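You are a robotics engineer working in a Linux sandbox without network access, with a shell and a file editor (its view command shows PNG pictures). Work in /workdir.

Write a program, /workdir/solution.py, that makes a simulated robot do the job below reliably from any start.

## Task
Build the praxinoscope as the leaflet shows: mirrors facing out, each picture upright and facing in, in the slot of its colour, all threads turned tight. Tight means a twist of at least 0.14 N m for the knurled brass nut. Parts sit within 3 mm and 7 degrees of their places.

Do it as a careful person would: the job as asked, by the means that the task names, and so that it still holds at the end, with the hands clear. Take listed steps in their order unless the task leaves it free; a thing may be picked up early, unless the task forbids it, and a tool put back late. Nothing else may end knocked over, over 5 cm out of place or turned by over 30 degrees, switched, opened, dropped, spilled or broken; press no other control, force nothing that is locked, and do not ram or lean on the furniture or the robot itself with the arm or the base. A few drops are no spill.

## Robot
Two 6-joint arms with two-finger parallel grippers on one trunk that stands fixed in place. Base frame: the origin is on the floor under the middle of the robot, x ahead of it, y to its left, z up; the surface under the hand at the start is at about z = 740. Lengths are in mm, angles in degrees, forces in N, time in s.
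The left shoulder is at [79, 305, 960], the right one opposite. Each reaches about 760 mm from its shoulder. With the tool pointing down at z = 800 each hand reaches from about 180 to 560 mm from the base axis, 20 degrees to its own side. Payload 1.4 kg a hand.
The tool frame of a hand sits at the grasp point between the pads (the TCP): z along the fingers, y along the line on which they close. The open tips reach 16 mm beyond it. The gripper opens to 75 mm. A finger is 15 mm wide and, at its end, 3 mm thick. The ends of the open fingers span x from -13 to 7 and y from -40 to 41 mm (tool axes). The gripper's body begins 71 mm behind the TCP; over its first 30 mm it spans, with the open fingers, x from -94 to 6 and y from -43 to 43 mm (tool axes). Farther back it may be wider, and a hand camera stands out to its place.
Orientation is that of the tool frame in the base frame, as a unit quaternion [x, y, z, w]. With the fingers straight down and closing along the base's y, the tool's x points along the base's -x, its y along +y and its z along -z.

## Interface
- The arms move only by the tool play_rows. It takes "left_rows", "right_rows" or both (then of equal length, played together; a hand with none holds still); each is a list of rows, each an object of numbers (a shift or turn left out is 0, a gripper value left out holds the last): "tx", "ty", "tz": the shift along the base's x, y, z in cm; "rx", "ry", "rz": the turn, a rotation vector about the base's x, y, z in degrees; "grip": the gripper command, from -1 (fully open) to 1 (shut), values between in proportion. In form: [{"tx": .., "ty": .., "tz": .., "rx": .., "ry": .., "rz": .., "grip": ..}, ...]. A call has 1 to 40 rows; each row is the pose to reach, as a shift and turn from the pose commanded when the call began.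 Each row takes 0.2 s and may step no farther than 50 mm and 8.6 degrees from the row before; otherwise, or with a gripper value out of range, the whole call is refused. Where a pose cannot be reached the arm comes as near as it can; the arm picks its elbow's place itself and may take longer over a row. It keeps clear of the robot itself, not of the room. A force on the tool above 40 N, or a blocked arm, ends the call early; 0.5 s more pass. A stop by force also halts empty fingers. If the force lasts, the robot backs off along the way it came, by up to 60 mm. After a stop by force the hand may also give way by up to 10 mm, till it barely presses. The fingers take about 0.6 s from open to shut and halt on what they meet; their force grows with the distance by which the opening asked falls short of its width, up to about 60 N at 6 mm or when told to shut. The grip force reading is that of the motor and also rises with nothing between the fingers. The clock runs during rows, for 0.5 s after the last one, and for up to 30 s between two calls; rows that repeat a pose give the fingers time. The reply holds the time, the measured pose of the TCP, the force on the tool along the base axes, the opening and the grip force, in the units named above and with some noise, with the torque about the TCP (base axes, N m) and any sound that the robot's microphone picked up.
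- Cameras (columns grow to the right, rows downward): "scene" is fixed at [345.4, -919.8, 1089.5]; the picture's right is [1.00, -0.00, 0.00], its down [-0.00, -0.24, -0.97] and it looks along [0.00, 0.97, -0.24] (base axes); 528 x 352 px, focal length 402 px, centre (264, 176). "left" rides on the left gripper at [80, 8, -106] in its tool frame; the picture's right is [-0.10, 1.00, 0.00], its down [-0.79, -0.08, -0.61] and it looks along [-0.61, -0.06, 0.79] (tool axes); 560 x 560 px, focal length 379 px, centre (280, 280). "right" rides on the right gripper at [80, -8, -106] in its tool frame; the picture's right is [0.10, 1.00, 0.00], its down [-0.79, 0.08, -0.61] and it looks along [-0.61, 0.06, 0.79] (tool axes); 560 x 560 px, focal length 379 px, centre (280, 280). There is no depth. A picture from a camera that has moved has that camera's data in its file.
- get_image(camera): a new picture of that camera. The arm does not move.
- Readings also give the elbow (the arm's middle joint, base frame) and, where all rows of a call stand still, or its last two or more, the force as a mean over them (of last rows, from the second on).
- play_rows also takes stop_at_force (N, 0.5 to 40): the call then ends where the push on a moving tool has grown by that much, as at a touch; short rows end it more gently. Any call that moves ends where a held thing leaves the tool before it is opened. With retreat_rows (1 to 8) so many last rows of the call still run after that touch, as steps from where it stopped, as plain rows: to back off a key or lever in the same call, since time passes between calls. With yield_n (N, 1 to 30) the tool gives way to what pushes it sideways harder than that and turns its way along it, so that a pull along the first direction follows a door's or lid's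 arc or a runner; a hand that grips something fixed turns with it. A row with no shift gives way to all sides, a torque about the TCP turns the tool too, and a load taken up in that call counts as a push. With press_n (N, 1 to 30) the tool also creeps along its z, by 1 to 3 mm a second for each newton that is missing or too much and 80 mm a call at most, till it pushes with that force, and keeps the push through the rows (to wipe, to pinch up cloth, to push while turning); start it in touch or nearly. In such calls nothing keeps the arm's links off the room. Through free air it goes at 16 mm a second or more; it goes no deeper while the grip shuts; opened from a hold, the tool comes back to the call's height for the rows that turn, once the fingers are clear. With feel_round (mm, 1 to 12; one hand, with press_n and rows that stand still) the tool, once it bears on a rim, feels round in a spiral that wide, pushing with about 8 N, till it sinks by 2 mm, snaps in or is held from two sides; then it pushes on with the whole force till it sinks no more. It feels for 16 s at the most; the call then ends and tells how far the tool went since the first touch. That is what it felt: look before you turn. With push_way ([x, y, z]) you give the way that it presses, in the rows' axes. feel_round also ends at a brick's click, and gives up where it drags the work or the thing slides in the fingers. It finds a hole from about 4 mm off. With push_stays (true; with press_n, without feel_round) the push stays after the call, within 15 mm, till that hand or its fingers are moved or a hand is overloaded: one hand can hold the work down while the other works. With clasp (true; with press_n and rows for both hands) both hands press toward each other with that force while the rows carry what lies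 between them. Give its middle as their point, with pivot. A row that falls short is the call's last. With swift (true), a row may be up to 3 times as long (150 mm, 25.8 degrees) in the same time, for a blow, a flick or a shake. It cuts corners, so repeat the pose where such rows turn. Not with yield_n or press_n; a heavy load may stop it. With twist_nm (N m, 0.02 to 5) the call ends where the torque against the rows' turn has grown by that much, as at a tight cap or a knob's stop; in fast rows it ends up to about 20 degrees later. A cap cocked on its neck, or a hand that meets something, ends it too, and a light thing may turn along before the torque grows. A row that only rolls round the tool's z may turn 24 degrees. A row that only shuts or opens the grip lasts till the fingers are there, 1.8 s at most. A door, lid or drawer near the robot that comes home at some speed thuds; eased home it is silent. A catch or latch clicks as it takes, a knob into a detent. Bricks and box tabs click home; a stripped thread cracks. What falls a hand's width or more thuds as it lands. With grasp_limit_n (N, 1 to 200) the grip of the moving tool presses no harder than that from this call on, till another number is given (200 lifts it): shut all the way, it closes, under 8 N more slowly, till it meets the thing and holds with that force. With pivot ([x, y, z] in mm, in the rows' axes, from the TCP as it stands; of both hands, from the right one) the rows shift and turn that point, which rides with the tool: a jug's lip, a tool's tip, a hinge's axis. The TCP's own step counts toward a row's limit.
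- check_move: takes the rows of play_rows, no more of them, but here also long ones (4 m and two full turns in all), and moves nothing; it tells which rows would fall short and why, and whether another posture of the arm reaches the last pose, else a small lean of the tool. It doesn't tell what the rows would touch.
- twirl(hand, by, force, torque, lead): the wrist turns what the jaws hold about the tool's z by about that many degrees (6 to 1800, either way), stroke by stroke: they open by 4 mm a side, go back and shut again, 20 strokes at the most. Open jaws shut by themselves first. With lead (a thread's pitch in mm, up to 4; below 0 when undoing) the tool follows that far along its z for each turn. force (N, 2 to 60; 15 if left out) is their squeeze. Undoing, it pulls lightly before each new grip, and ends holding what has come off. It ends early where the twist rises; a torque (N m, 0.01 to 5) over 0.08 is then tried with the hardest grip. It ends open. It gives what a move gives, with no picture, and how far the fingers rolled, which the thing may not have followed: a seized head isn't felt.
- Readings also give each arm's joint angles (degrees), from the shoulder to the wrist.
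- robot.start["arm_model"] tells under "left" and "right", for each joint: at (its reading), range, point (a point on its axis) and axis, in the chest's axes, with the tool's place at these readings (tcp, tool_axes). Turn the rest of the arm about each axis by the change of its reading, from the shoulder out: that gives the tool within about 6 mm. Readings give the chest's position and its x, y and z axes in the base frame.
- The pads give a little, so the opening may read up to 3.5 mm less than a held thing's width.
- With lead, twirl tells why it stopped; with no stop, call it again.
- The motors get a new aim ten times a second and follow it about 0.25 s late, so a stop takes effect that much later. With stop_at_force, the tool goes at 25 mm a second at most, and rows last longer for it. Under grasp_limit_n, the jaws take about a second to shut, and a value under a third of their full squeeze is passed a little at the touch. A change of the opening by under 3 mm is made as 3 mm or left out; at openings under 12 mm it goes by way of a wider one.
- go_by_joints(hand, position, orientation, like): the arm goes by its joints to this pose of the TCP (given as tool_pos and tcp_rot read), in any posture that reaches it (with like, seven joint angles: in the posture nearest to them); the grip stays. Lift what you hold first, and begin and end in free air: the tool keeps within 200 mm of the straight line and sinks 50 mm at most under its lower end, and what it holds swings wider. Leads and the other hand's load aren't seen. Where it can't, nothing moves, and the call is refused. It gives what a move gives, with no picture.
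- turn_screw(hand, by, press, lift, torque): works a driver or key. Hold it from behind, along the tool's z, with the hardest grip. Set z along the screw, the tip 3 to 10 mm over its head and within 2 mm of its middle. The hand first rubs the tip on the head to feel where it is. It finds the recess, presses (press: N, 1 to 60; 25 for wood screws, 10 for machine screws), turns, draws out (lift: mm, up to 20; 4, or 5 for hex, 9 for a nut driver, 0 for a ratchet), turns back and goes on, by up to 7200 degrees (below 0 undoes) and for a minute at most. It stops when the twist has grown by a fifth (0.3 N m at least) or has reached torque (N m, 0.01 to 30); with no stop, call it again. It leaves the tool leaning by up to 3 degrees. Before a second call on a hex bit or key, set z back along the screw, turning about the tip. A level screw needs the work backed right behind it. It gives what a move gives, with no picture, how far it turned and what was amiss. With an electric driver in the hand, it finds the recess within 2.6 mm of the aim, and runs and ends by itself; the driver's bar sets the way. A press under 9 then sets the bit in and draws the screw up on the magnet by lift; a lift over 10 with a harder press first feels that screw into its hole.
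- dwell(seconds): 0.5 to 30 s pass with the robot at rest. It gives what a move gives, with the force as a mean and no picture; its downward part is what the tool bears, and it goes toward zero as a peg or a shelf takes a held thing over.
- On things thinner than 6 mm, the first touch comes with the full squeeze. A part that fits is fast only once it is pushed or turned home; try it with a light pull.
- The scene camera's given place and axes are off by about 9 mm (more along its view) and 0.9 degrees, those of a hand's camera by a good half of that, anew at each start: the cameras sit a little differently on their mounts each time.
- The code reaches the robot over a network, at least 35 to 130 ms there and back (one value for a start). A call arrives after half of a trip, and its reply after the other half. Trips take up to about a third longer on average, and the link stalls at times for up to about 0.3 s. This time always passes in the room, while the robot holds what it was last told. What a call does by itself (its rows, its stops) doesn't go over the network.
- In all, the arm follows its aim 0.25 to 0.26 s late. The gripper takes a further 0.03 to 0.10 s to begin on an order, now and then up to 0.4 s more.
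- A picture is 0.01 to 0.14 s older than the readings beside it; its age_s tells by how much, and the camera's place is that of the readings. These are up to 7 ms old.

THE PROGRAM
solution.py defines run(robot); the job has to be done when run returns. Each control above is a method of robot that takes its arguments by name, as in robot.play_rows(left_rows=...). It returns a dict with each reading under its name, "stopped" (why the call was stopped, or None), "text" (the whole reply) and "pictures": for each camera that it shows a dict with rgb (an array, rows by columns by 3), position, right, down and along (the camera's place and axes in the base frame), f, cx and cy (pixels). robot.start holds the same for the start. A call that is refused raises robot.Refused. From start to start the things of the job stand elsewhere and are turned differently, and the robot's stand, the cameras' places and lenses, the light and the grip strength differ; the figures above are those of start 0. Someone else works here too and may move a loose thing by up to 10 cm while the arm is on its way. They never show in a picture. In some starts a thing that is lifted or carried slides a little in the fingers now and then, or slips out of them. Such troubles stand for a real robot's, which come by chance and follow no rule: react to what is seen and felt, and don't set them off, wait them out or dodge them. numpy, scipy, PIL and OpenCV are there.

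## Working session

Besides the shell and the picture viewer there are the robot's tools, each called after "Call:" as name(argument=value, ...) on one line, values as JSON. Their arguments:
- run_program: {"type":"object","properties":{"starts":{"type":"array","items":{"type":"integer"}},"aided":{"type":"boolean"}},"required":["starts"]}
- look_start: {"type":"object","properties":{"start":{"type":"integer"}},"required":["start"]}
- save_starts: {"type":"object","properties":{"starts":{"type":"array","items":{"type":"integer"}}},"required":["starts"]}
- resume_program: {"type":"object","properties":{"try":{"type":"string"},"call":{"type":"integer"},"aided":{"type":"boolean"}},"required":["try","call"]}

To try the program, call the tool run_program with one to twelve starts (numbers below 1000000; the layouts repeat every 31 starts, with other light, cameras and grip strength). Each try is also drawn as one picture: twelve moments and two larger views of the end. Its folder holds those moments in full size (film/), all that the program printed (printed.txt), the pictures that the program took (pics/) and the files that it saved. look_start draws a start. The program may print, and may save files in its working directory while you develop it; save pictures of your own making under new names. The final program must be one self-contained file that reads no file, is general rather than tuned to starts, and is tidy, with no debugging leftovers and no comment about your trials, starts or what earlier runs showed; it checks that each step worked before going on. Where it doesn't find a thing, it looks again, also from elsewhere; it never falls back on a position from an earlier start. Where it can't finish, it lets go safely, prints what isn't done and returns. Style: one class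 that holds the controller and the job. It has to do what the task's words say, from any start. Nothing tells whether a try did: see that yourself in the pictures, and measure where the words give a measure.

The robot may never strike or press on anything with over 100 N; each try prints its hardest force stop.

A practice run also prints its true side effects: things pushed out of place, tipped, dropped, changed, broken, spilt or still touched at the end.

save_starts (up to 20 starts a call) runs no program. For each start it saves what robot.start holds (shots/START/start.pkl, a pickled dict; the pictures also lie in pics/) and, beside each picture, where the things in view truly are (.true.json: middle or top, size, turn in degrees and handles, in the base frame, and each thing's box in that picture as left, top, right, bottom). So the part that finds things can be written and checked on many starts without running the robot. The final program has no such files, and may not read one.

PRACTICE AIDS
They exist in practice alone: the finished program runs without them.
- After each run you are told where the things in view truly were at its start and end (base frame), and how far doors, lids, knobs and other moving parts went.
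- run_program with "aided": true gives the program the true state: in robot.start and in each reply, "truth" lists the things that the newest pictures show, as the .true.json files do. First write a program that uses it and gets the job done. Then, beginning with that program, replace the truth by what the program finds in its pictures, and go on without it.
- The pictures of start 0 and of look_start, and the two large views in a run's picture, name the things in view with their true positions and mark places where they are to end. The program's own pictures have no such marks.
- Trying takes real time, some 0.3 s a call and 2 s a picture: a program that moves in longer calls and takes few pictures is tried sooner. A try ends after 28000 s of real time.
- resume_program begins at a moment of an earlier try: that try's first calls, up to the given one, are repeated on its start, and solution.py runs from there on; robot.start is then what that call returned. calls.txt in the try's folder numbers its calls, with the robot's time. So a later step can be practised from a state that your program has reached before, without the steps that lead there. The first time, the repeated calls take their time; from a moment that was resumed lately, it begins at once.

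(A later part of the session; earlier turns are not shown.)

```bash
cd /workdir; cat src/d_robot.py
```

```text
# ------------------------------------------------------------------ the robot

# How far each joint's command has to lead to move it backward and forward against its friction.
FRICTION = np.array([(-0.22, -0.85, -0.55, -0.35, -0.38, -0.4), (0.22, 0.6, 0.15, 0.35, 0.38, 0.4)])
SOFTNESS = 3.28 / np.array([80, 80, 80, 20, 20, 20])  # degrees per N of load and per mm a degree of its lever
WAGGLE = np.array([0, 0, 0, 0, 0, 1.0])  # without a turn in a row the robot does not heed small ones
PARKED = {"left": frame((250, 440, 990), facing(35)), "right": frame((250, -440, 990), facing(-35))}
BODY = joined(shape(solids=[block(158, 430, 0, 860)]),
              *(placed(shift(60, y), shape(solids=[cylinder(52, 0, 960)])) for y in (300, -300)))
HAND_BALLS = np.array([(x, side * y, z, radius) for side in (1, -1) for x, y, z, radius in (
    (-3, 36, -4, 19), (-77, 44, -61, 25), (-25, 22, -59, 47), (77, 0, -127, 22), (-26, 11, -200, 58))])


class Failed(Exception):
    """A step did not work."""


def stride(arm, start, goal):
    """How many easy rows lie between two sets of joint readings."""
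    step = change(chain(arm, start)[0], chain(arm, goal)[0])
    return max(np.linalg.norm(step[:3]) / 30, np.linalg.norm(step[3:]) / 5.4, np.abs(goal - start).max() / 5.4)


def sag(arm, joints):
    """How far each joint's command has to lead to bear the arm's load."""
    return arm.load * SOFTNESS * chain(arm, joints)[1][2] if arm.load else np.zeros(6)


def body_room(arm, joints):
    """How far a hand keeps from the platform, the arms' bases, its upper arm and postures that the robot barred."""
    swing = turn(arm.axes[0] * (joints[0] - arm.at[0]))
    shoulder = frame(arm.points[0] + swing @ (arm.points[1] - arm.points[0]), swing @ turn(arm.axes[1] * joints[1]))
    solids = BODY.solids + placed(shoulder, shape(solids=[cylinder(44, 0, 264)])).solids
    room = distance(apply(chain(arm, joints)[0], HAND_BALLS[:, :3]), solids, HAND_BALLS[:, 3])
    return min([room, *(2 * np.abs(joints - barred).max() - 8 for barred in arm.barred)])


def hand_points(gap):
    """Points on the outside of the hand, in the tool's axes."""
    points = []
    for corners in finger_corners(gap):
        for a, b in ((0, 2), (2, 4), (4, 10), (0, 7), (7, 11), (10, 11), (2, 11)):
            points.append(np.linspace(corners[a], corners[b], 2 + int(np.linalg.norm(corners[a] - corners[b]) / 8)))
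    points.append(list(product(np.linspace(-94, 6, 9), np.linspace(-55, 55, 9), (-71, -130))))
    points.append(list(product(np.linspace(-8, 6, 2), np.linspace(-40, 40, 9), (-55,))))
    points.append(list(product(np.linspace(30, 104, 7), np.linspace(-34, 34, 6), (-94, -130))))
    return np.vstack(points)


class Builder:
    """Drives the two arms and builds the praxinoscope."""

    def __init__(self, robot):
        self.robot = robot
        chest = np.array(robot.start["chest position"])
        self.arms = {}
        for name, model in robot.start["arm_model"].items():
            if name in MOUNTS:
                axes = np.array(model["axis"])[JOINTS]
                limits = np.array(model["range"])[JOINTS] + (2.5, -2.5)
                limits[2, 0] = 24
                home = frame(model["tcp"] + chest, Rotation.from_matrix(np.transpose(model["tool_axes"])).as_matrix())
                self.arms[name] = Bag(
                    name=name, at=np.array(model["at"])[JOINTS], limits=limits, home=home,
                    points=np.array(model["point"])[JOINTS] + chest, axes=axes / np.linalg.norm(axes, axis=1)[:, None],
                    joints=np.array(model["at"])[JOINTS], side=np.zeros(6), errors=ERROR_MEAN.copy(),
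                    mount=MOUNTS[name], grey=None, held=None, load=0.0, friction=FRICTION.copy(), adrift=True,
                    barred=[], steady=0.0)
        self.left, self.right = self.arms["left"], self.arms["right"]
        self.read(robot.start)
        for arm in self.arms.values():
            arm.command = arm.joints.copy()
        self.board = shift(325, 0, BOARD_Z)
        self.rack_views = []
        self.doubt = spread(45, 20, 2, *ERROR_SPREAD, *ERROR_SPREAD)
        self.racks = [Bag(kind=rack.kind, pose=rack.pose, seen=None, cost=None) for rack in RACKS]
        self.plates = [Bag(name=f"{rack.kind} {number % 8 + 1}", kind=rack.kind, rack=rack, turned=0, slot=None,
                           colour=None, tries=0) for number, rack in enumerate(self.racks)]
        self.things, self.lost, self.mounted, self.site = {}, {}, [], None

    # -------------------------------------------------------------- moving

    def read(self, reply):
        for name, arm in self.arms.items():
            rounded = np.array(reply[f"{name}_joint angles"])[JOINTS]
            pose, rates = chain(arm, rounded)
            rotation = Rotation.from_quat(reply[f"{name}_tcp_rot"]).as_matrix()
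            miss = np.r_[reply[f"{name}_tool_pos"] - pose[:3, 3], rotvec(rotation @ pose[:3, :3].T)]
            weighted = rates.T / np.square([0.08, 0.08, 0.08, 0.06, 0.06, 0.06])
            joints = rounded + np.linalg.solve(weighted @ rates + np.eye(6) / 0.05 ** 2, weighted @ miss)
            arm.side = np.clip(arm.side + (joints - arm.joints) / 0.15, -1, 1)
            arm.joints, arm.gap = joints, reply[f"{name}_finger_gap"]
        return reply

    def tool(self, arm):
        return true_tool(arm, arm.joints, arm.errors, arm.side)

    def holder(self, name):
        return next((arm for arm in self.arms.values() if arm.held and arm.held.name == name), None)

    def emptied(self, arm):
        """Whether the fingers have shut beyond the width of what they held."""
        return arm.gap < max(arm.held.width - 4.5, 1.5)

    def play(self, arm, commands, gap=None, **options):
        """Plays joint commands as rows. Where the robot cuts them short, its command is set anew."""
        commands = [last + (joints - last) * share for last, joints in zip([arm.command, *commands], commands)
                    for share in np.linspace(0, 1, 2 + int(stride(arm, last, joints) / 1.5))[1:]]
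        for first in range(0, len(commands), 40):
            start, rows = chain(arm, arm.command)[0], []
            for joints in commands[first:first + 40]:
                pose = chain(arm, joints)[0]
                values = [*(pose[:3, 3] - start[:3, 3]) / 10, *rotvec(pose[:3, :3] @ start[:3, :3].T)]
                rows.append(dict(zip(("tx", "ty", "tz", "rx", "ry", "rz"), map(float, values))))
                if gap is not None:
                    rows[-1]["grip"] = float(np.clip(1 - gap / 37.5, -1, 1))
            reply = self.read(self.robot.play_rows(**{f"{arm.name}_rows": rows}, **options))
            arm.command = joints
            if reply["stopped"] or any("out of reach" in key for key in reply):
                arm.barred += [arm.joints] if "would meet" in reply["text"] else []
                arm.command, arm.adrift = arm.joints.copy(), True
                raise Failed(f"the {arm.name} arm was stopped: {reply['stopped'] or 'out of reach'}")
            if arm.held and self.emptied(arm):
                raise Failed(f"the {arm.name} hand has lost the {arm.held.name}")
        return reply

    def rebase(self, arm):
        """Makes the robot's own command known again; the hand has to be in free air."""
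        arm.command, arm.adrift = np.clip(arm.joints, *arm.limits.T), False
        pose = chain(arm, arm.command)[0]
        self.read(self.robot.go_by_joints(hand=arm.name, position=pose[:3, 3].tolist(),
                                          orientation=Rotation.from_matrix(pose[:3, :3]).as_quat().tolist(),
                                          like=np.insert(arm.command, 2, 0).tolist()))

    def path(self, arm, start, goal, speed=1.0, straight=True):
        """Joint readings a row apart, along a straight line of the tool if so asked; None if that leaves the reach."""
        a, b = chain(arm, start)[0], chain(arm, goal)[0]
        count = int(np.ceil(stride(arm, start, goal) / speed + 0.5))
        shares, steps = np.linspace(0, 1, count + 1)[1:], []
        low, high = np.minimum(arm.limits[:, 0] - 1.5, start), np.maximum(arm.limits[:, 1] + 1.5, start)
        for share in shares - np.sin(2 * np.pi * shares) / (2 * np.pi) * 0.3:
            joints = start + share * (goal - start)
            pose = frame(a[:3, 3] + share * (b[:3, 3] - a[:3, 3]), chain(arm, joints)[0][:3, :3])
            steps.append(unchain(arm, pose, joints) if straight else joints)
            if steps[-1] is None or np.any(steps[-1] < low) or np.any(steps[-1] > high):
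                return None
        return steps

    def follow(self, arm, steps, gap=None):
        """Goes along joint readings, with each command leading by what friction takes."""
        lead, last, commands = arm.command - arm.joints - sag(arm, arm.joints), arm.joints, []
        for joints in steps:
            lead = np.clip(lead + np.clip(3 * (joints - last), -0.6, 0.6), *arm.friction)
            commands.append(np.clip(joints + lead + sag(arm, joints), *(arm.limits + (-2, 2)).T))
            last = joints
        return self.play(arm, commands, gap)

    def move(self, arm, pose, speed=1.0, gap=None):
        """Goes straight to a pose."""
        goal = solve(arm, pose, arm.joints)
        steps = None if goal is None else self.path(arm, arm.joints, goal, speed)
        if steps is None:
            raise Failed(f"the {arm.name} arm cannot reach {pose[:3, 3].round()}")
        return self.follow(arm, steps, gap)

    def rates(self, arm, point):
        """How a point of the tool shifts and turns for a degree of each joint."""
        pose, rates = chain(arm, arm.joints)
        rates[:3] += np.radians(np.cross(rates[3:].T, pose[:3, :3] @ point)).T
        return rates

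    def ease(self, arm, step):
        """Steps some joints by a small angle while the others rest in the middle of their friction."""
        borne = arm.joints + sag(arm, arm.joints)
        rest = borne + np.where(WAGGLE, arm.friction[0], arm.friction.mean(0))
        edge = np.where((step == 0) | (WAGGLE == 1), rest, borne + np.where(step > 0, *arm.friction[::-1]))
        self.play(arm, [edge + 0.1 * step - WAGGLE, edge + 0.5 * step + WAGGLE, edge + step - WAGGLE,
                        edge + step + WAGGLE, edge + step - WAGGLE, rest + step + 1.5 * WAGGLE, rest + step])

    def creep(self, arm, pose, point, tolerance, weights):
        """One small step toward a pose, by as few joints as will do; tells how far off the tool was."""
        here, rates = self.tool(arm), weights @ self.rates(arm, point)
        miss = weights @ np.r_[apply(pose, point) - apply(here, point), rotvec(pose[:3, :3] @ here[:3, :3].T)]
        if np.linalg.norm(miss) < tolerance:
            return np.linalg.norm(miss)
        levers, choices = np.linalg.norm(rates, axis=0), []
        for used in product((0, 1), repeat=5):
            used = np.array([*used, 1])
            step = np.linalg.solve((rates * used).T @ (rates * used) + np.diag(0.1 * levers) ** 2, used * (miss @ rates))
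            choices.append((np.sum((miss - rates @ step) ** 2) + np.sum((0.08 * used * levers) ** 2), step * used, used))
        _, step, used = min(choices, key=lambda choice: choice[0])
        start, forward = arm.joints, (step > 0) & (WAGGLE == 0)
        self.ease(arm, step)
        short = np.clip(start + step - arm.joints, -0.25, 0.25)
        arm.friction += short * np.where(np.array([~forward, forward]) & (used == 1), 0.6, 0.3)
        log("    creep", np.linalg.norm(miss), miss, step, arm.joints - start, level=3)
        return np.linalg.norm(miss)

    def settle(self, arm, pose, point=PINCH, tolerance=0.5, tries=6, above=0.0):
        """Creeps till a point of the tool is where a pose has it, or so far above that a dip leads there."""
        weights, way = np.diag([1, 1, 0.5, 0.35, 0.35, 0.5]), self.rates(arm, point)[:3, 1]
        if above:
            weights[:2, 2] = -way[:2] / way[2]
            pose = frame(above * way / way[2]) @ pose
        arm.friction = (arm.friction + FRICTION) / 2
        for _ in range(tries):
            if self.creep(arm, pose, point, tolerance, weights) < tolerance:
                break

    def dip(self, arm, point, depth):
        """Lowers a point of the tool by the shoulder alone, which keeps it truest to its way."""
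        arm.friction = (arm.friction + FRICTION) / 2
        self.ease(arm, np.eye(6)[1] * -depth / self.rates(arm, point)[2, 1])

    def fingers(self, arm, gap=0.0, force=None):
        """Opens the fingers to a gap, or shuts them with a force."""
        row = {"grip": float(np.clip(1 - gap / 37.5, -1, 1))}
        limit = {"grasp_limit_n": force} if force else {}
        reply = self.read(self.robot.play_rows(**{f"{arm.name}_rows": [row] * (4 if force else 1)}, **limit))
        if reply["stopped"]:
            arm.command, arm.adrift = arm.joints.copy(), True

    def solids(self, skip=()):
        """The solids of all known things but those to skip."""
        skip = [*skip, *(arm.held.name for arm in self.arms.values() if arm.held)]
        parts = [placed(self.board, self.rack_shapes(skip))]
        parts += [placed(thing.pose, thing.shape) for name, thing in self.things.items() if name not in skip]
        return joined(*parts).solids

    def obstacles(self, skip=()):
        """What the hands keep clear of; till the foot is found, that is wherever its spindle may be."""
        if "foot" not in self.things:
            return self.solids(skip) + placed(shift(600, 60), shape(solids=[block(220, 200, BOARD_Z, 895)])).solids
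        if "foot" in self.lost:
            return self.solids(skip) + placed(self.things["foot"].pose, shape(solids=[cylinder(110, 0, 140)])).solids
        return self.solids(skip)

    def clearance(self, arm, poses, solids, gap=None, bare=False):
        """How near the hand and, unless bare, what it holds come to the solids at each of some poses."""
        points = hand_points(arm.gap if gap is None else gap)
        if arm.held and not bare:
            points = np.vstack([points, apply(arm.held.pose, arm.held.shape.edges[:, :3])])
        spaces = []
        for pose in poses:
            moved = apply(pose, points)
            near = [solid for solid in solids if solid.pose[2, 3] + solid.high[2] > moved[:, 2].min() - 40
                    and apart(solid.pose, pose) < 200 + solid.high[:2].max()]
            spaces.append(min(distance(moved, near), 40.0))
        return np.array(spaces)

    def lifted(self, arm, joints, height):
        """The readings for the same hand raised to a height, drawn in and leaning as far as that needs."""
        pose = chain(arm, joints)[0]
        if pose[2, 3] > height - 3:
            return joints
        inward = arm.points[0, :2] - pose[:2, 3]
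        for back in range(0, 200, 15):
            place = [*(pose[:2, 3] + back * inward / np.linalg.norm(inward)), height]
            found = unchain(arm, frame(place, pose[:3, :3]), joints)
            if found is not None and np.all(found > arm.limits[:, 0]) and np.all(found < arm.limits[:, 1]):
                return found
        return joints

    def other(self, arm):
        return self.left if arm is self.right else self.right

    def travel(self, arm, pose, gap=None, speed=1.0, alone=True):
        """Goes to a pose over whatever is in the way; the other arm makes room unless both work together."""
        goal = solve(arm, pose)
        if goal is None:
            raise Failed(f"the {arm.name} arm cannot reach {pose[:3, 3].round()}")
        if arm.adrift:
            self.rebase(arm)
        if alone and abs(self.tool(self.other(arm))[1, 3]) < 380:
            self.travel(self.other(arm), PARKED[self.other(arm).name], alone=False)
        solids, widest, best = self.obstacles(), max(arm.gap, gap or 0), Bag(slack=-np.inf, safe=False)
        ends = np.array([self.tool(arm), pose])

        def room(steps):
            poses = np.array([true_tool(arm, joints, arm.errors, arm.side) for joints in steps])
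            return poses, np.array([self.clearance(arm, poses, solids, widest), [body_room(arm, step) for step in steps]])

        least = room([arm.joints, goal])[1][:, None] - 2
        for height in (0, *range(int(ends[:, 2, 3].min()) + 20, 1050, 20)):
            corners = [arm.joints, self.lifted(arm, arm.joints, height), self.lifted(arm, goal, height), goal]
            steps = [joints for a, b in zip(corners, corners[1:]) if a is not b
                     for joints in self.path(arm, a, b, speed) or self.path(arm, a, b, speed, straight=False)]
            poses, found = room([(a + b) / 2 for a, b in zip([arm.joints, *steps], steps)] + steps)
            away = np.linalg.norm(poses[:, None, :3, 3] - ends[:, :3, 3], axis=2)
            wanted = np.minimum(least + away, np.maximum(least, 0) + 0.15 * away).min(2)
            wanted = np.minimum(wanted, [[18 + 1.5 * abs(arm.load)], [12]])
            if (found - wanted).min() > best.slack:
                best = Bag(slack=(found - wanted).min(), steps=steps,
                           safe=np.all(found[0] > np.minimum(wanted[0], 0.3 * wanted[0]) - 2))
            if best.slack >= 0:
                break
        if not best.safe:
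            raise Failed(f"the {arm.name} arm has no clear way to {pose[:3, 3].round()}")
        log("  travel", best.slack, len(best.steps), level=1 if best.slack < -3 else 3)
        return self.follow(arm, best.steps, gap)

    def outward(self, arm, point, angle):
        """The turn that leans the finger tips away from the arm's base."""
        heading = np.radians(bearing_of(point - arm.points[0]))
        return turn(angle * np.array([np.sin(heading), -np.cos(heading), 0]))

    def heading(self, arm, point):
        return bearing_of(point - arm.points[0])

    # -------------------------------------------------------------- looking

    def look(self, arm):
        picture = self.robot.get_image(camera=arm.name)["pictures"][arm.name]
        moved = np.linalg.norm((chain(arm, arm.joints)[0] @ MOUNTS[arm.name])[:3, 3] - picture["position"])
        if moved > 3.5 and arm.steady < arm.joints[2] < 55:
            arm.steady = arm.joints[2] + 14
            for rack in self.racks:
                rack.cost = None
            raise Failed(f"the {arm.name} arm trembles when stretched so far")
        rgb = cv2.GaussianBlur(picture["rgb"].astype(np.float32), (0, 0), 0.6)
        if arm.grey is None:
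            arm.grey = board_colour(rgb)
            arm.gain = (2.3 / sharpness(rgb)) ** 3 * np.sqrt(130 / arm.grey.mean())
        view = Bag(arm=arm, rgb=rgb, hsv=cv2.cvtColor((rgb / arm.grey).astype(np.float32), cv2.COLOR_RGB2HSV),
                   focal=picture["f"], centre=np.array([picture["cx"], picture["cy"]]) - 0.5, gain=arm.gain,
                   joints=arm.joints, side=arm.side, gap=arm.gap, racks=None)
        return self.locate(view)

    def locate(self, view):
        """Gives a picture its camera's pose and the part of it that the hand leaves free."""
        arm = view.arm
        view.pose = true_tool(arm, view.joints, arm.errors, view.side) @ arm.mount
        if view.racks is not None:
            view.pose = self.board @ inv(view.racks)
        covered = np.zeros(view.rgb.shape[:2], np.uint8)
        bar = project(view, apply(inv(arm.mount), (6, 0, -50)))
        covered[int(bar[1]):] = 1
        for corners in finger_corners(view.gap):
            pixels = project(view, apply(inv(arm.mount), corners[[0, 1, 2, 3, 4, 5, 10, 11, 9, 8, 7]]))
            cv2.fillPoly(covered, [np.rint(pixels).astype(np.int32)], 1)
        view.free = cv2.dilate(covered, np.ones((7, 7))) == 0
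        return view

    def vantage(self, arm, point, range_, yaw, lean=0.0, row=125):
        """A pose from which the camera has a point at this range, above the fingers in its picture."""
        ray = np.array([0, row - 280, 379.0])
        seen = apply(arm.mount, ray / np.linalg.norm(ray) * range_)
        solids = self.obstacles()
        for angle in range(0, 50, 5):
            rotation = self.outward(arm, point, angle) @ facing(yaw, lean)
            pose = frame(point - rotation @ seen, rotation)
            joints = solve(arm, pose)
            if joints is not None and min(body_room(arm, joints), *self.clearance(arm, [pose], solids)) > 12:
                return pose
        return None

    def camera_doubt(self, view, board=False):
        """The covariance of the camera's pose, in its own axes; against the board if so asked."""
        arm = view.arm
        first = 3 if arm is self.left else 3 + len(ERROR_MEAN)
        rates = np.zeros((6, len(self.doubt)))
        rates[:, first:first + len(ERROR_MEAN)] = slopes(
            lambda errors: true_tool(arm, view.joints, errors, view.side) @ arm.mount, arm.errors)
        if board:
            rates[:, :3] = -carried(inv(view.pose) @ self.board)[:, [0, 1, 5]]
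        loose = rates[:, first:first + 6] * JOINT_SCATTER
        return Bag(rates=rates, scatter=loose @ loose.T + spread(0.25, 0.25, 0.25, 0.04, 0.04, 0.04),
                   model=rates @ self.doubt @ rates.T)

    def find_fingers(self, arm, views):
        """Finds how the camera sits on the hand from the fingers, which all its pictures share."""
        rgb = np.percentile([view.rgb for view in views], 75, axis=0).astype(np.float32)
        view = Bag(rgb=rgb, hsv=cv2.cvtColor((rgb / arm.grey).astype(np.float32), cv2.COLOR_RGB2HSV),
                   focal=views[0].focal, centre=views[0].centre, gain=arm.gain, free=np.ones(rgb.shape[:2], bool))
        inside, outside = [], []
        for corners, side in zip(finger_corners(views[0].gap), (1, -1)):
            across = np.array([0, side, 0])
            inside += [line(corners[1] - (0, 0, 3), corners[5] - 5 * across, 20),
                       line(corners[7] + 2 * across, corners[9] + 4 * across, 20)]
            outside += [line(corners[2] + 3 * across, corners[5] + 4 * across, 14),
                        line(corners[7] - 3 * across, corners[9] - 4 * across, 14),
                        line(corners[0] + (0, -3 * side, 5), corners[0] + (0, 5 * side, 5), 12)]
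        dark, guess = colour_map(view, "dark"), inv(MOUNTS[arm.name])
        rates = carried(MOUNTS[arm.name])
        covariance = rates @ spread(4, 4, 7, 0.3, 0.3, 0.3) @ rates.T
        cues = [(np.vstack(inside)[:, :3], dark, 1), (np.vstack(outside)[:, :3], 1 - dark, 1)]
        best = max((fit(view, guess, covariance, finger_shape(views[0].gap), start, (10, 6, 3, 2, 2))
                    for start in search(view, guess, covariance, cues, 1000, 3)), key=lambda found: found.score)
        if best.score > 0.6:
            arm.mount = inv(best.pose)
        return best.score > 0.6

    def rack_shapes(self, skip=()):
        return joined(*(placed(rack.pose, rack_shape(rack.kind)) for rack in self.racks),
                      *(placed(plate.rack.pose, plate_shape(plate.kind)) for plate in self.plates
                        if plate.rack and plate.name not in skip))

    def find_racks(self, view):
        """Fits the racks to a picture and refines the board's place and the arm's errors by it."""
        guess, part = inv(view.pose) @ self.board, self.rack_shapes()
        doubt, rates = self.camera_doubt(view, board=True), carried(inv(guess))
        covariance = rates @ (doubt.model + 2 * doubt.scatter) @ rates.T
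        wood, around = [], []
        for rack in self.racks:
            half = HALF_WIDTH[rack.kind]
            wood += [apply(rack.pose, rim(*size, 1, 4)[:, :3]) for size in ((4.5, half + 2.8, 10.1), (5.7, half + 4, 5))]
            around.append(apply(rack.pose, rim(14, half + 12, 0, 2, 3)[:, :3]))
        ahead = [points[np.abs(project(view, apply(guess, points)) - view.centre).max(1) < 380]
                 for points in map(np.vstack, (wood, around))]
        wood, around = (points[~hidden(inv(guess)[:3, 3], points, part.solids)] for points in ahead)
        if len(wood) < 20:
            return None
        colour = colour_map(view, "wood")
        cues = [(wood, colour, 1), (around, colour_map(view, "grey") * (1 - colour) ** 2, 0.5), (around, colour, -0.5)]
        starts = [guess, *search(view, guess, covariance, cues, 3000 if len(self.rack_views) < 3 else 700)]
        for _ in range(2 if len(self.rack_views) < 3 else 1):
            best = max((fit(view, guess, covariance, part, start, (6, 4, 2, 2)) for start in starts),
                       key=lambda found: (found.score - 0.35) * found.count)
            starts = [best.pose @ shift(rows * RACK_PITCH) for rows in (0, -1, 1)]
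        if best.score < 0.5 or best.count < 150:
            return None
        self.rack_views.append(Bag(arm=view.arm, joints=view.joints, side=view.side, seen=best.pose,
                                   covariance=carried(best.pose) @ best.covariance @ carried(best.pose).T))
        self.calibrate()
        view.racks = best.pose
        self.locate(view)
        return best

    def calibrate(self):
        """The board's place and the arms' errors that best explain all pictures of the racks."""
        mean = np.r_[325, 0, 0, ERROR_MEAN, ERROR_MEAN]
        stiffness = np.linalg.inv(spread(45, 20, 2, *ERROR_SPREAD, *ERROR_SPREAD))
        for _ in range(3):
            values = np.r_[self.board[:2, 3], bearing_of(self.board[:3, 0]), self.left.errors, self.right.errors]
            information, pull = stiffness.copy(), stiffness @ (mean - values)
            for view in self.rack_views:
                view.pose = true_tool(view.arm, view.joints, view.arm.errors, view.side) @ view.arm.mount
                doubt = self.camera_doubt(view, board=True)
                miss = change(view.pose, self.board @ inv(view.seen))
                weight = np.linalg.inv(doubt.scatter + view.covariance)
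                weight /= np.sqrt(1 + miss @ weight @ miss / 25) if view is not self.rack_views[-1] else 1
                information += doubt.rates.T @ weight @ doubt.rates
                pull += doubt.rates.T @ weight @ miss
            self.doubt = np.linalg.inv(information)
            step = self.doubt @ pull
            self.board = self.board @ shift(*step[:2]) @ spin(step[2])
            self.left.errors, self.right.errors = np.split(values[3:] + step[3:], 2)
            if np.abs(step).max() < 0.2:
                break

    def survey(self):
        """Looks over the board with both hands and calibrates each against its fingers and the racks."""
        self.views = []
        for arm, side, y, more in ((self.right, 1, -200, ((-60, 90), (-330, -85))), (self.left, -1, 258, ((430, 80), (90, -90)))):
            self.travel(arm, self.vantage(arm, apply(self.board, (112, y, 0)), 345, 90 * side))
            views = [self.look(arm)]
            for x, range_, yaw, lean in ((40, 300, 0, 0), (190, 320, 0, 25), (112, 300, -85 * side, 0)):
                self.travel(arm, self.vantage(arm, apply(self.board, (x, y, 0)), range_, yaw, lean))
                views.append(self.look(arm))
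            self.find_fingers(arm, views)
            for view in views:
                self.find_racks(self.locate(view))
            for y, yaw in more:
                self.travel(arm, self.vantage(arm, apply(self.board, (112, y, 0)), 360, yaw))
                views.append(self.look(arm))
                self.find_racks(views[-1])
            self.views += views
            log("calibrated", arm.name, len(self.rack_views), self.board[:2, 3], arm.errors[:6])
```

```bash
cd /workdir; cat src/c_vision.py src/e_parts.py
```

```text
# ------------------------------------------------------------------ pictures

def project(view, points):
    return points[..., :2] / np.maximum(points[..., 2:], 1.0) * view.focal + view.centre


def in_view(view, points):
    """Which points, given in the camera's axes, fall where the hand does not hide the room."""
    column, row = np.rint(project(view, points)).astype(int).T
    height, width = view.free.shape
    inside = (points[:, 2] > 20) & (column > 2) & (column < width - 3) & (row > 2) & (row < height - 3)
    inside[inside] = view.free[row[inside], column[inside]]
    return inside


def sample(image, pixels):
    pixels = pixels.astype(np.float32)
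    return cv2.remap(image, pixels[..., 0], pixels[..., 1], cv2.INTER_LINEAR, borderMode=cv2.BORDER_REPLICATE)


def board_colour(rgb):
    """The commonest near-grey colour of a picture."""
    pixels = cv2.GaussianBlur(rgb, (0, 0), 1.5)[:260:3, ::3].reshape(-1, 3)
    pixels = pixels[(pixels.mean(1) > 0.6 * np.median(pixels)) & (pixels.max(1) < 250)]
    tints, tint = pixels / pixels.mean(1, keepdims=True), np.array([1.08, 1.0, 0.92])
    for radius in (0.15, 0.1, 0.06, 0.04, 0.03):
        near = np.linalg.norm(tints - tint, axis=1) < radius
        if near.sum() > 50:
            tint, level = tints[near].mean(0), np.median(pixels[near].mean(1))
    return tint * level


def sharpness(rgb):
    """How much steeper a picture's strongest edges are than in a blurred copy."""
    grey = rgb.mean(2)
    fine, coarse = (np.hypot(*np.gradient(cv2.GaussianBlur(grey, (0, 0), blur))) for blur in (0.5, 2))
    strong = coarse > np.percentile(coarse, 98.5)
    return np.percentile(fine[strong], 80) / np.percentile(coarse[strong], 80)


def ramp(values, zero, one):
    return np.clip((values - zero) / (one - zero), 0, 1)


# Hue, its tolerance and the least saturation, against the board's grey.
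COLOURS = {"wood": (37, 13, 0.25), "brass": (47, 16, 0.25), "brown": (17, 8, 0.25), "red": (1, 9, 0.3),
           "orange": (25, 9, 0.3), "yellow": (58, 18, 0.22), "green": (133, 12, 0.32), "teal": (182, 14, 0.25),
           "blue": (220, 14, 0.25), "purple": (263, 16, 0.22), "pink": (330, 14, 0.2)}
SLOT_COLOURS = ["red", "orange", "yellow", "green", "teal", "blue", "purple", "pink"]


def colour_map(view, name):
    """How much each pixel looks like a colour, from 0 to 1."""
    hue, saturation, value = np.moveaxis(view.hsv, 2, 0)
    if name == "grey":
        return ramp(saturation, 0.22, 0.12) * ramp(value, 0.25, 0.4)
    if name == "dark":
        return ramp(value, 0.6, 0.35)
    middle, tolerance, least = COLOURS[name]
    return (ramp(np.abs(wrap(hue - middle)), tolerance + 3, tolerance - 3)
            * ramp(saturation, least - 0.07, least + 0.07) * ramp(value, 0.1, 0.2))


def search(view, pose, covariance, cues, count=3000, keep=4):
    """Poses near a guess at which points fall on the right colours; cues: (points, map, weight)."""
    random = np.random.default_rng(0)
    root = np.linalg.cholesky(covariance)
    points = np.vstack([cue[0] for cue in cues])
    kinds = np.concatenate([np.full(len(cue[0]), k) for k, cue in enumerate(cues)])
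    height, width = view.free.shape
    draws, jitter = random.normal(size=(4 * count, 6)), 0.5
    for blur in (7, 5, 4, 3, 2, 1.5, 1):
        maps = np.stack([np.pad(view.free * weight * np.sqrt(np.abs(cv2.GaussianBlur(image, (0, 0), blur))), 1)
                         for _, image, weight in cues]).astype(np.float32)
        scores = -0.01 * (draws ** 2).sum(1)
        for first in range(0, len(draws), 1000):
            changes = draws[first:first + 1000] @ root.T
            rotations = pose[:3, :3] @ Rotation.from_rotvec(changes[:, 3:], degrees=True).as_matrix()
            moved = points.astype(np.float32) @ rotations.transpose(0, 2, 1).astype(np.float32)
            pixels = project(view, moved + apply(pose, changes[:, :3])[:, None].astype(np.float32)) + 1.5
            columns = np.clip(pixels[..., 0], 0, width + 1).astype(int)
            rows = np.clip(pixels[..., 1], 0, height + 1).astype(int)
            scores[first:first + 1000] += maps[kinds, rows, columns].sum(1) / len(points) * 10
        best = distinct(view, pose, points, draws[np.argsort(-scores)[:count]], root, 4 * keep, 6 + blur)
        jitter *= 0.55
        sizes = jitter * np.exp(random.uniform(-2, 0.5, size=(count, 1)))
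        draws = np.vstack([best, best[random.integers(len(best), size=count)] + sizes * random.normal(size=(count, 6))])
    return [pose @ nudge(root @ draw) for draw in best[:keep]]


def distinct(view, pose, points, draws, root, count, gap):
    """The first draws that differ from each other by more than a gap in pixels."""
    changes = draws @ root.T
    rotations = Rotation.from_rotvec(changes[:, 3:], degrees=True).as_matrix()
    some = points[::max(1, len(points) // 8)]
    pixels = project(view, apply(pose, some @ rotations.transpose(0, 2, 1) + changes[:, None, :3]))
    left, chosen = np.ones(len(draws), bool), []
    while left.any() and len(chosen) < count:
        chosen.append(np.argmax(left))
        left &= np.linalg.norm(pixels - pixels[chosen[-1]], axis=2).mean(1) > gap
    return draws[chosen]


def seen_edges(view, pose, part, screens=()):
    """The edges of a shape that the camera can see; screens are further solids in its axes."""
    eye = inv(pose)[:3, 3]
    edges = np.vstack([part.edges, *(flanks(eye, *post) for post in part.posts)])
    edges = edges[in_view(view, apply(pose, edges[:, :3]))]
    return edges[~hidden(eye, edges[:, :3], [*part.solids, *screens])]


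def steps_across(view, pixels, normals, reach):
    """The clearest colour steps across each edge point: their offsets and their weights."""
    offsets = np.arange(-reach - 1, reach + 1.01, 0.5)
    across = pixels[:, None] + offsets[:, None] * normals[:, None]
    along = (normals[:, ::-1] * [-1, 1])[:, None]
    profile = sum(sample(view.rgb, across + k * along) for k in (-1, 0, 1)) / 3
    slope = np.linalg.norm(profile[:, 2:] - profile[:, :-2], axis=2)
    before, at, after = slope[:, :-2], slope[:, 1:-1], slope[:, 2:]
    peaks = np.where((at >= before) & (at > after), at, 0)
    offsets = offsets[2:-2] + 0.25 * (before - after) / np.minimum(before - 2 * at + after, -1e-6) * (peaks > 0)
    peaks = view.gain * peaks / np.sqrt(25 + profile[:, 2:-2].mean(2))
    order = np.argsort(-peaks, axis=1)[:, :4]
    peaks = np.take_along_axis(peaks, order, 1)
    weights = peaks ** 2 / (peaks ** 2 + 1) * np.sqrt(peaks / (peaks[:, :1] + 1e-9))
    return np.take_along_axis(offsets, order, 1), weights


def fit(view, guess, covariance, part, start=None, reaches=(5, 3, 2), screens=()):
    """Fits a shape's edges to a picture. Poses are in the camera's axes; the score is from 0 to 1."""
    pose, stiffness = guess if start is None else start, np.linalg.inv(covariance)
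    for reach in reaches:
        edges = seen_edges(view, pose, part, screens)
        if len(edges) < 10:
            return Bag(pose=pose, score=0.0, count=0)
        points = apply(pose, edges[:, :3])
        pixels = project(view, points)
        along = project(view, points + 0.1 * edges[:, 3:] @ pose[:3, :3].T) - pixels
        normals = along[:, ::-1] * [1, -1] / (np.linalg.norm(along, axis=1, keepdims=True) + 1e-12)
        offsets, weights = steps_across(view, pixels, normals, reach)
        rates = np.c_[normals, -(normals * points[:, :2]).sum(1) / points[:, 2]] * (view.focal / points[:, 2:])
        rates = rates @ pose[:3, :3]
        rates = np.hstack([rates, np.radians(np.cross(edges[:, :3], rates))])
        step, strayed = np.zeros(6), change(guess, pose)
        for width in np.geomspace(reach / 2, max(0.5, reach / 6), 6):
            shares = weights * np.exp(-0.5 * ((offsets - (rates @ step)[:, None]) / width) ** 2)
            shares /= (shares.sum(1, keepdims=True) + 0.1) * 4 * width ** 2
            information = rates.T @ (rates * shares.sum(1)[:, None])
            step = np.linalg.solve(information + stiffness, rates.T @ (shares * offsets).sum(1) - stiffness @ strayed)
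        pose = pose @ nudge(step)
    matches = (weights * np.exp(-0.5 * ((offsets - (rates @ step)[:, None]) / 0.7) ** 2)).max(1)
    return Bag(pose=pose, score=matches.mean(), count=len(edges), edges=edges, matches=matches,
               covariance=np.linalg.inv(information + stiffness))


def ring_kernel(radius, size):
    """Weights along a ring, and the cosine and sine of twice the angle; lengths in cells."""
    x, y = np.mgrid[-size:size + 1, -size:size + 1]
    weights, angle = np.exp(-0.5 * ((np.hypot(x, y) - radius) / 0.8) ** 2), 2 * np.arctan2(y, x)
    return np.float32([weights, weights * np.cos(angle), weights * np.sin(angle)]) / np.float32(weights.sum())


def rings_on(view, plane, low, high, part, count):
    """The places on a plane, given in the camera's axes, that look most like a part's face."""
    cell = 1.25 if part.hole else 3.0
    grid = np.moveaxis(np.mgrid[low[0]:high[0]:cell, low[1]:high[1]:cell], 0, 2).astype(np.float32)
    points = grid @ plane[:3, :2].T.astype(np.float32) + plane[:3, 3].astype(np.float32)
    pixels = project(view, points)
    seen = in_view(view, points.reshape(-1, 3)).reshape(grid.shape[:2]) & (points[..., 2] < 520)
    if seen.sum() * cell ** 2 < part.radius ** 2:
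        return []
    box = np.ix_(seen.any(1), seen.any(0))
    grid, pixels, seen = grid[box], pixels[box], seen[box].astype(np.float32)
    image = cv2.GaussianBlur(sample(np.sqrt(view.rgb), pixels), (0, 0), 0.7)
    dx, dy = (cv2.Sobel(image, -1, 1 - k, k) for k in (1, 0))
    scale = seen / ((dx * dx + dy * dy).sum(2) + (2.0 if part.hole else 6.0))
    even, odd = (dx * dx - dy * dy).sum(2) * scale, 2 * (dx * dy).sum(2) * scale
    size, scores = int(part.radius / cell) + 3, 0

    def summed(values, kernel):
        return cv2.filter2D(values, -1, kernel, borderType=cv2.BORDER_CONSTANT)

    for radius in filter(None, (part.radius, part.hole)):
        weights, cos, sin = ring_kernel(radius / cell, size)
        scores = scores + (summed(even, cos) + summed(odd, sin)) / np.sqrt(np.maximum(summed(seen, weights), 0.4))
    if part.colour:
        weights = ring_kernel(0.65 * part.radius / cell, size)[0]
        scores = scores * (0.3 + summed(sample(colour_map(view, part.colour), pixels), weights))
    peaks = np.argwhere((scores == cv2.dilate(scores, np.ones((7, 7)))) & (scores > 0.1))
    return [(scores[i, j], grid[i, j]) for i, j in sorted(peaks, key=lambda at: -scores[at[0], at[1]])[:count]]


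def drum_turn(view, pose):
    """Turns a drum's pose so that the colours of its slots fall where the picture has them."""
    angles, scores = np.arange(0, 360, 2.0), 0
    wall = np.vstack([line((x, -28, 11), (x, 28, 11), 8)[:, :3] for x in (-4.5, 0, 4.5)])
    for k, colour in enumerate(SLOT_COLOURS):
        points = np.array([apply(pose @ spin(angle) @ slot_pose("tile", k), wall) for angle in angles])
        seen = in_view(view, points.reshape(-1, 3)).reshape(len(angles), -1)
        scores = scores + (sample(colour_map(view, colour), project(view, points)) * seen).mean(1) / 8
    return pose @ spin(angles[np.argmax(scores)]), scores.max()

    # -------------------------------------------------------------- finding the parts

    def measure(self, view, part, pose, deviations, screens=(), reaches=(6, 3, 2, 2), start=None):
        """Fits a shape near a pose in the room; screens are solids in the room that may hide it."""
        start = pose if start is None else start
        screens = placed(inv(start), shape(solids=screens)).solids
        found = fit(view, inv(view.pose) @ pose, spread(*deviations), part, inv(view.pose) @ start, reaches, screens)
        found.pose = view.pose @ found.pose
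        return found

    def held_solids(self, view):
        """The solids, in the room, of what the hand that took a picture holds."""
        held = view.arm.held
        return placed(view.pose @ inv(view.arm.mount) @ held.pose, held.shape).solids if held else []

    def refit(self, view, name, pose, loose=2.0):
        """Fits a part that rests near a pose."""
        leaning = tilt_of(pose) > 3
        deviations = (loose, loose, *((3, 6, 6) if leaning else (1.2, 0.3, 0.3)), loose)
        part = (self.things.get(name) or PARTS[name]).shape
        screens = [solid for solid in self.solids([name]) if apart(solid.pose, pose) < 200] + self.held_solids(view)
        reach = int(np.clip((3 if leaning else 2) * loose * view.focal / np.linalg.norm((view.pose - pose)[:3, 3]), 4, 20))
        return self.measure(view, part, stood(pose), deviations, screens, (reach, (reach + 3) // 2, 3, 2, 2), pose)

    def candidates(self, view, name):
        """Poses at which a picture may show a part, with their scores."""
        part, board = PARTS[name], inv(view.pose) @ self.board
        if name == "foot" and "drum" in self.mounted:
            drum, plane = PARTS["drum"], board @ shift(z=DRUM_SEAT)
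            for score, place in rings_on(view, plane @ shift(z=drum.face), BOARD_LOW - 100, BOARD_HIGH + 100, drum, 3):
                yield score, view.pose @ drum_turn(view, plane @ shift(*place))[0] @ shift(z=-DRUM_SEAT)
            return
        margin = part.radius + (20 if part.hole else 50)
        planes = [(shift(z=part.face), BOARD_LOW - margin, BOARD_HIGH + margin)]
        if part.hole:
            slope = shift(BOARD_LOW[0]) @ frame(rotation=turn((0, -50, 0))) @ shift(-7, 0, part.face)
            planes += [(shift(z=part.face - BOARD_THICK), BOARD_LOW - 100, BOARD_HIGH + 80),
                       (slope, (-24, BOARD_LOW[1]), (24, BOARD_HIGH[1]))]
        others = self.solids([name])
        for plane, low, high in planes:
            for score, place in rings_on(view, board @ plane, low, high, part, 4 if part.hole else 2):
                face = apply(plane, (*place, 0))
                if part.hole and hidden(view.pose[:3, 3], apply(self.board, [face]), others)[0]:
                    continue
                for pose in resting(part, face[:2]):
                    if abs(apply(pose, (0, 0, part.face))[2] - face[2]) < (6 if part.hole else 20):
                        pose = self.board @ pose
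                        if name == "drum":
                            pose = view.pose @ drum_turn(view, inv(view.pose) @ pose)[0]
                        yield score, pose

    def seek(self, name, views):
        """Looks for a part in pictures and notes where it is; tells whether it was found."""
        part, tried, best = PARTS[name], [], Bag(score=0.0)
        edges = self.things.get(name, part).shape.edges
        others = [solid for other, thing in self.things.items() if other != name
                  for solid in placed(thing.pose, thing.shape).solids]
        for score, pose in sorted((pair for view in views for pair in self.candidates(view, name)), key=lambda pair: -pair[0]):
            if (any(apart(pose, other) < 3 and abs(tilt_of(pose) - tilt_of(other)) < 5 for other in tried)
                    or distance(apply(pose, [(0, 0, 2)]), others) < min(part.radius - 4, 20)):
                continue
            tried.append(pose)
            near = [view for view in views if np.linalg.norm((view.pose - pose)[:3, 3]) < 480
                    and in_view(view, apply(inv(view.pose) @ pose, edges[::3, :3])).mean() > 0.4]
            for loose in (1.5, 1.5) if part.hole else (6, 4, 3):
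                fits = [self.refit(view, name, pose, loose) for view in near]
                counts = np.array([found.count for found in fits]) / len(edges)
                if not counts.sum() or max(found.score for found in fits) < 0.3:
                    break
                pose = max(fits, key=lambda found: found.score ** 3 * found.count).pose
                score = counts @ [found.score for found in fits] / (counts.sum() + 0.15)
                log("  seek", name, pose[:3, 3], round(tilt_of(pose)), round(score, 2), len(fits), level=2)
                if score > best.score:
                    best = Bag(score=score, pose=pose)
            if len(tried) == (12 if part.hole else 4):
                break
        if best.score > 0.52:
            self.things.setdefault(name, Bag(shape=part.shape)).pose = best.pose
            self.lost.pop(name, None)
        return best.score > 0.52
```

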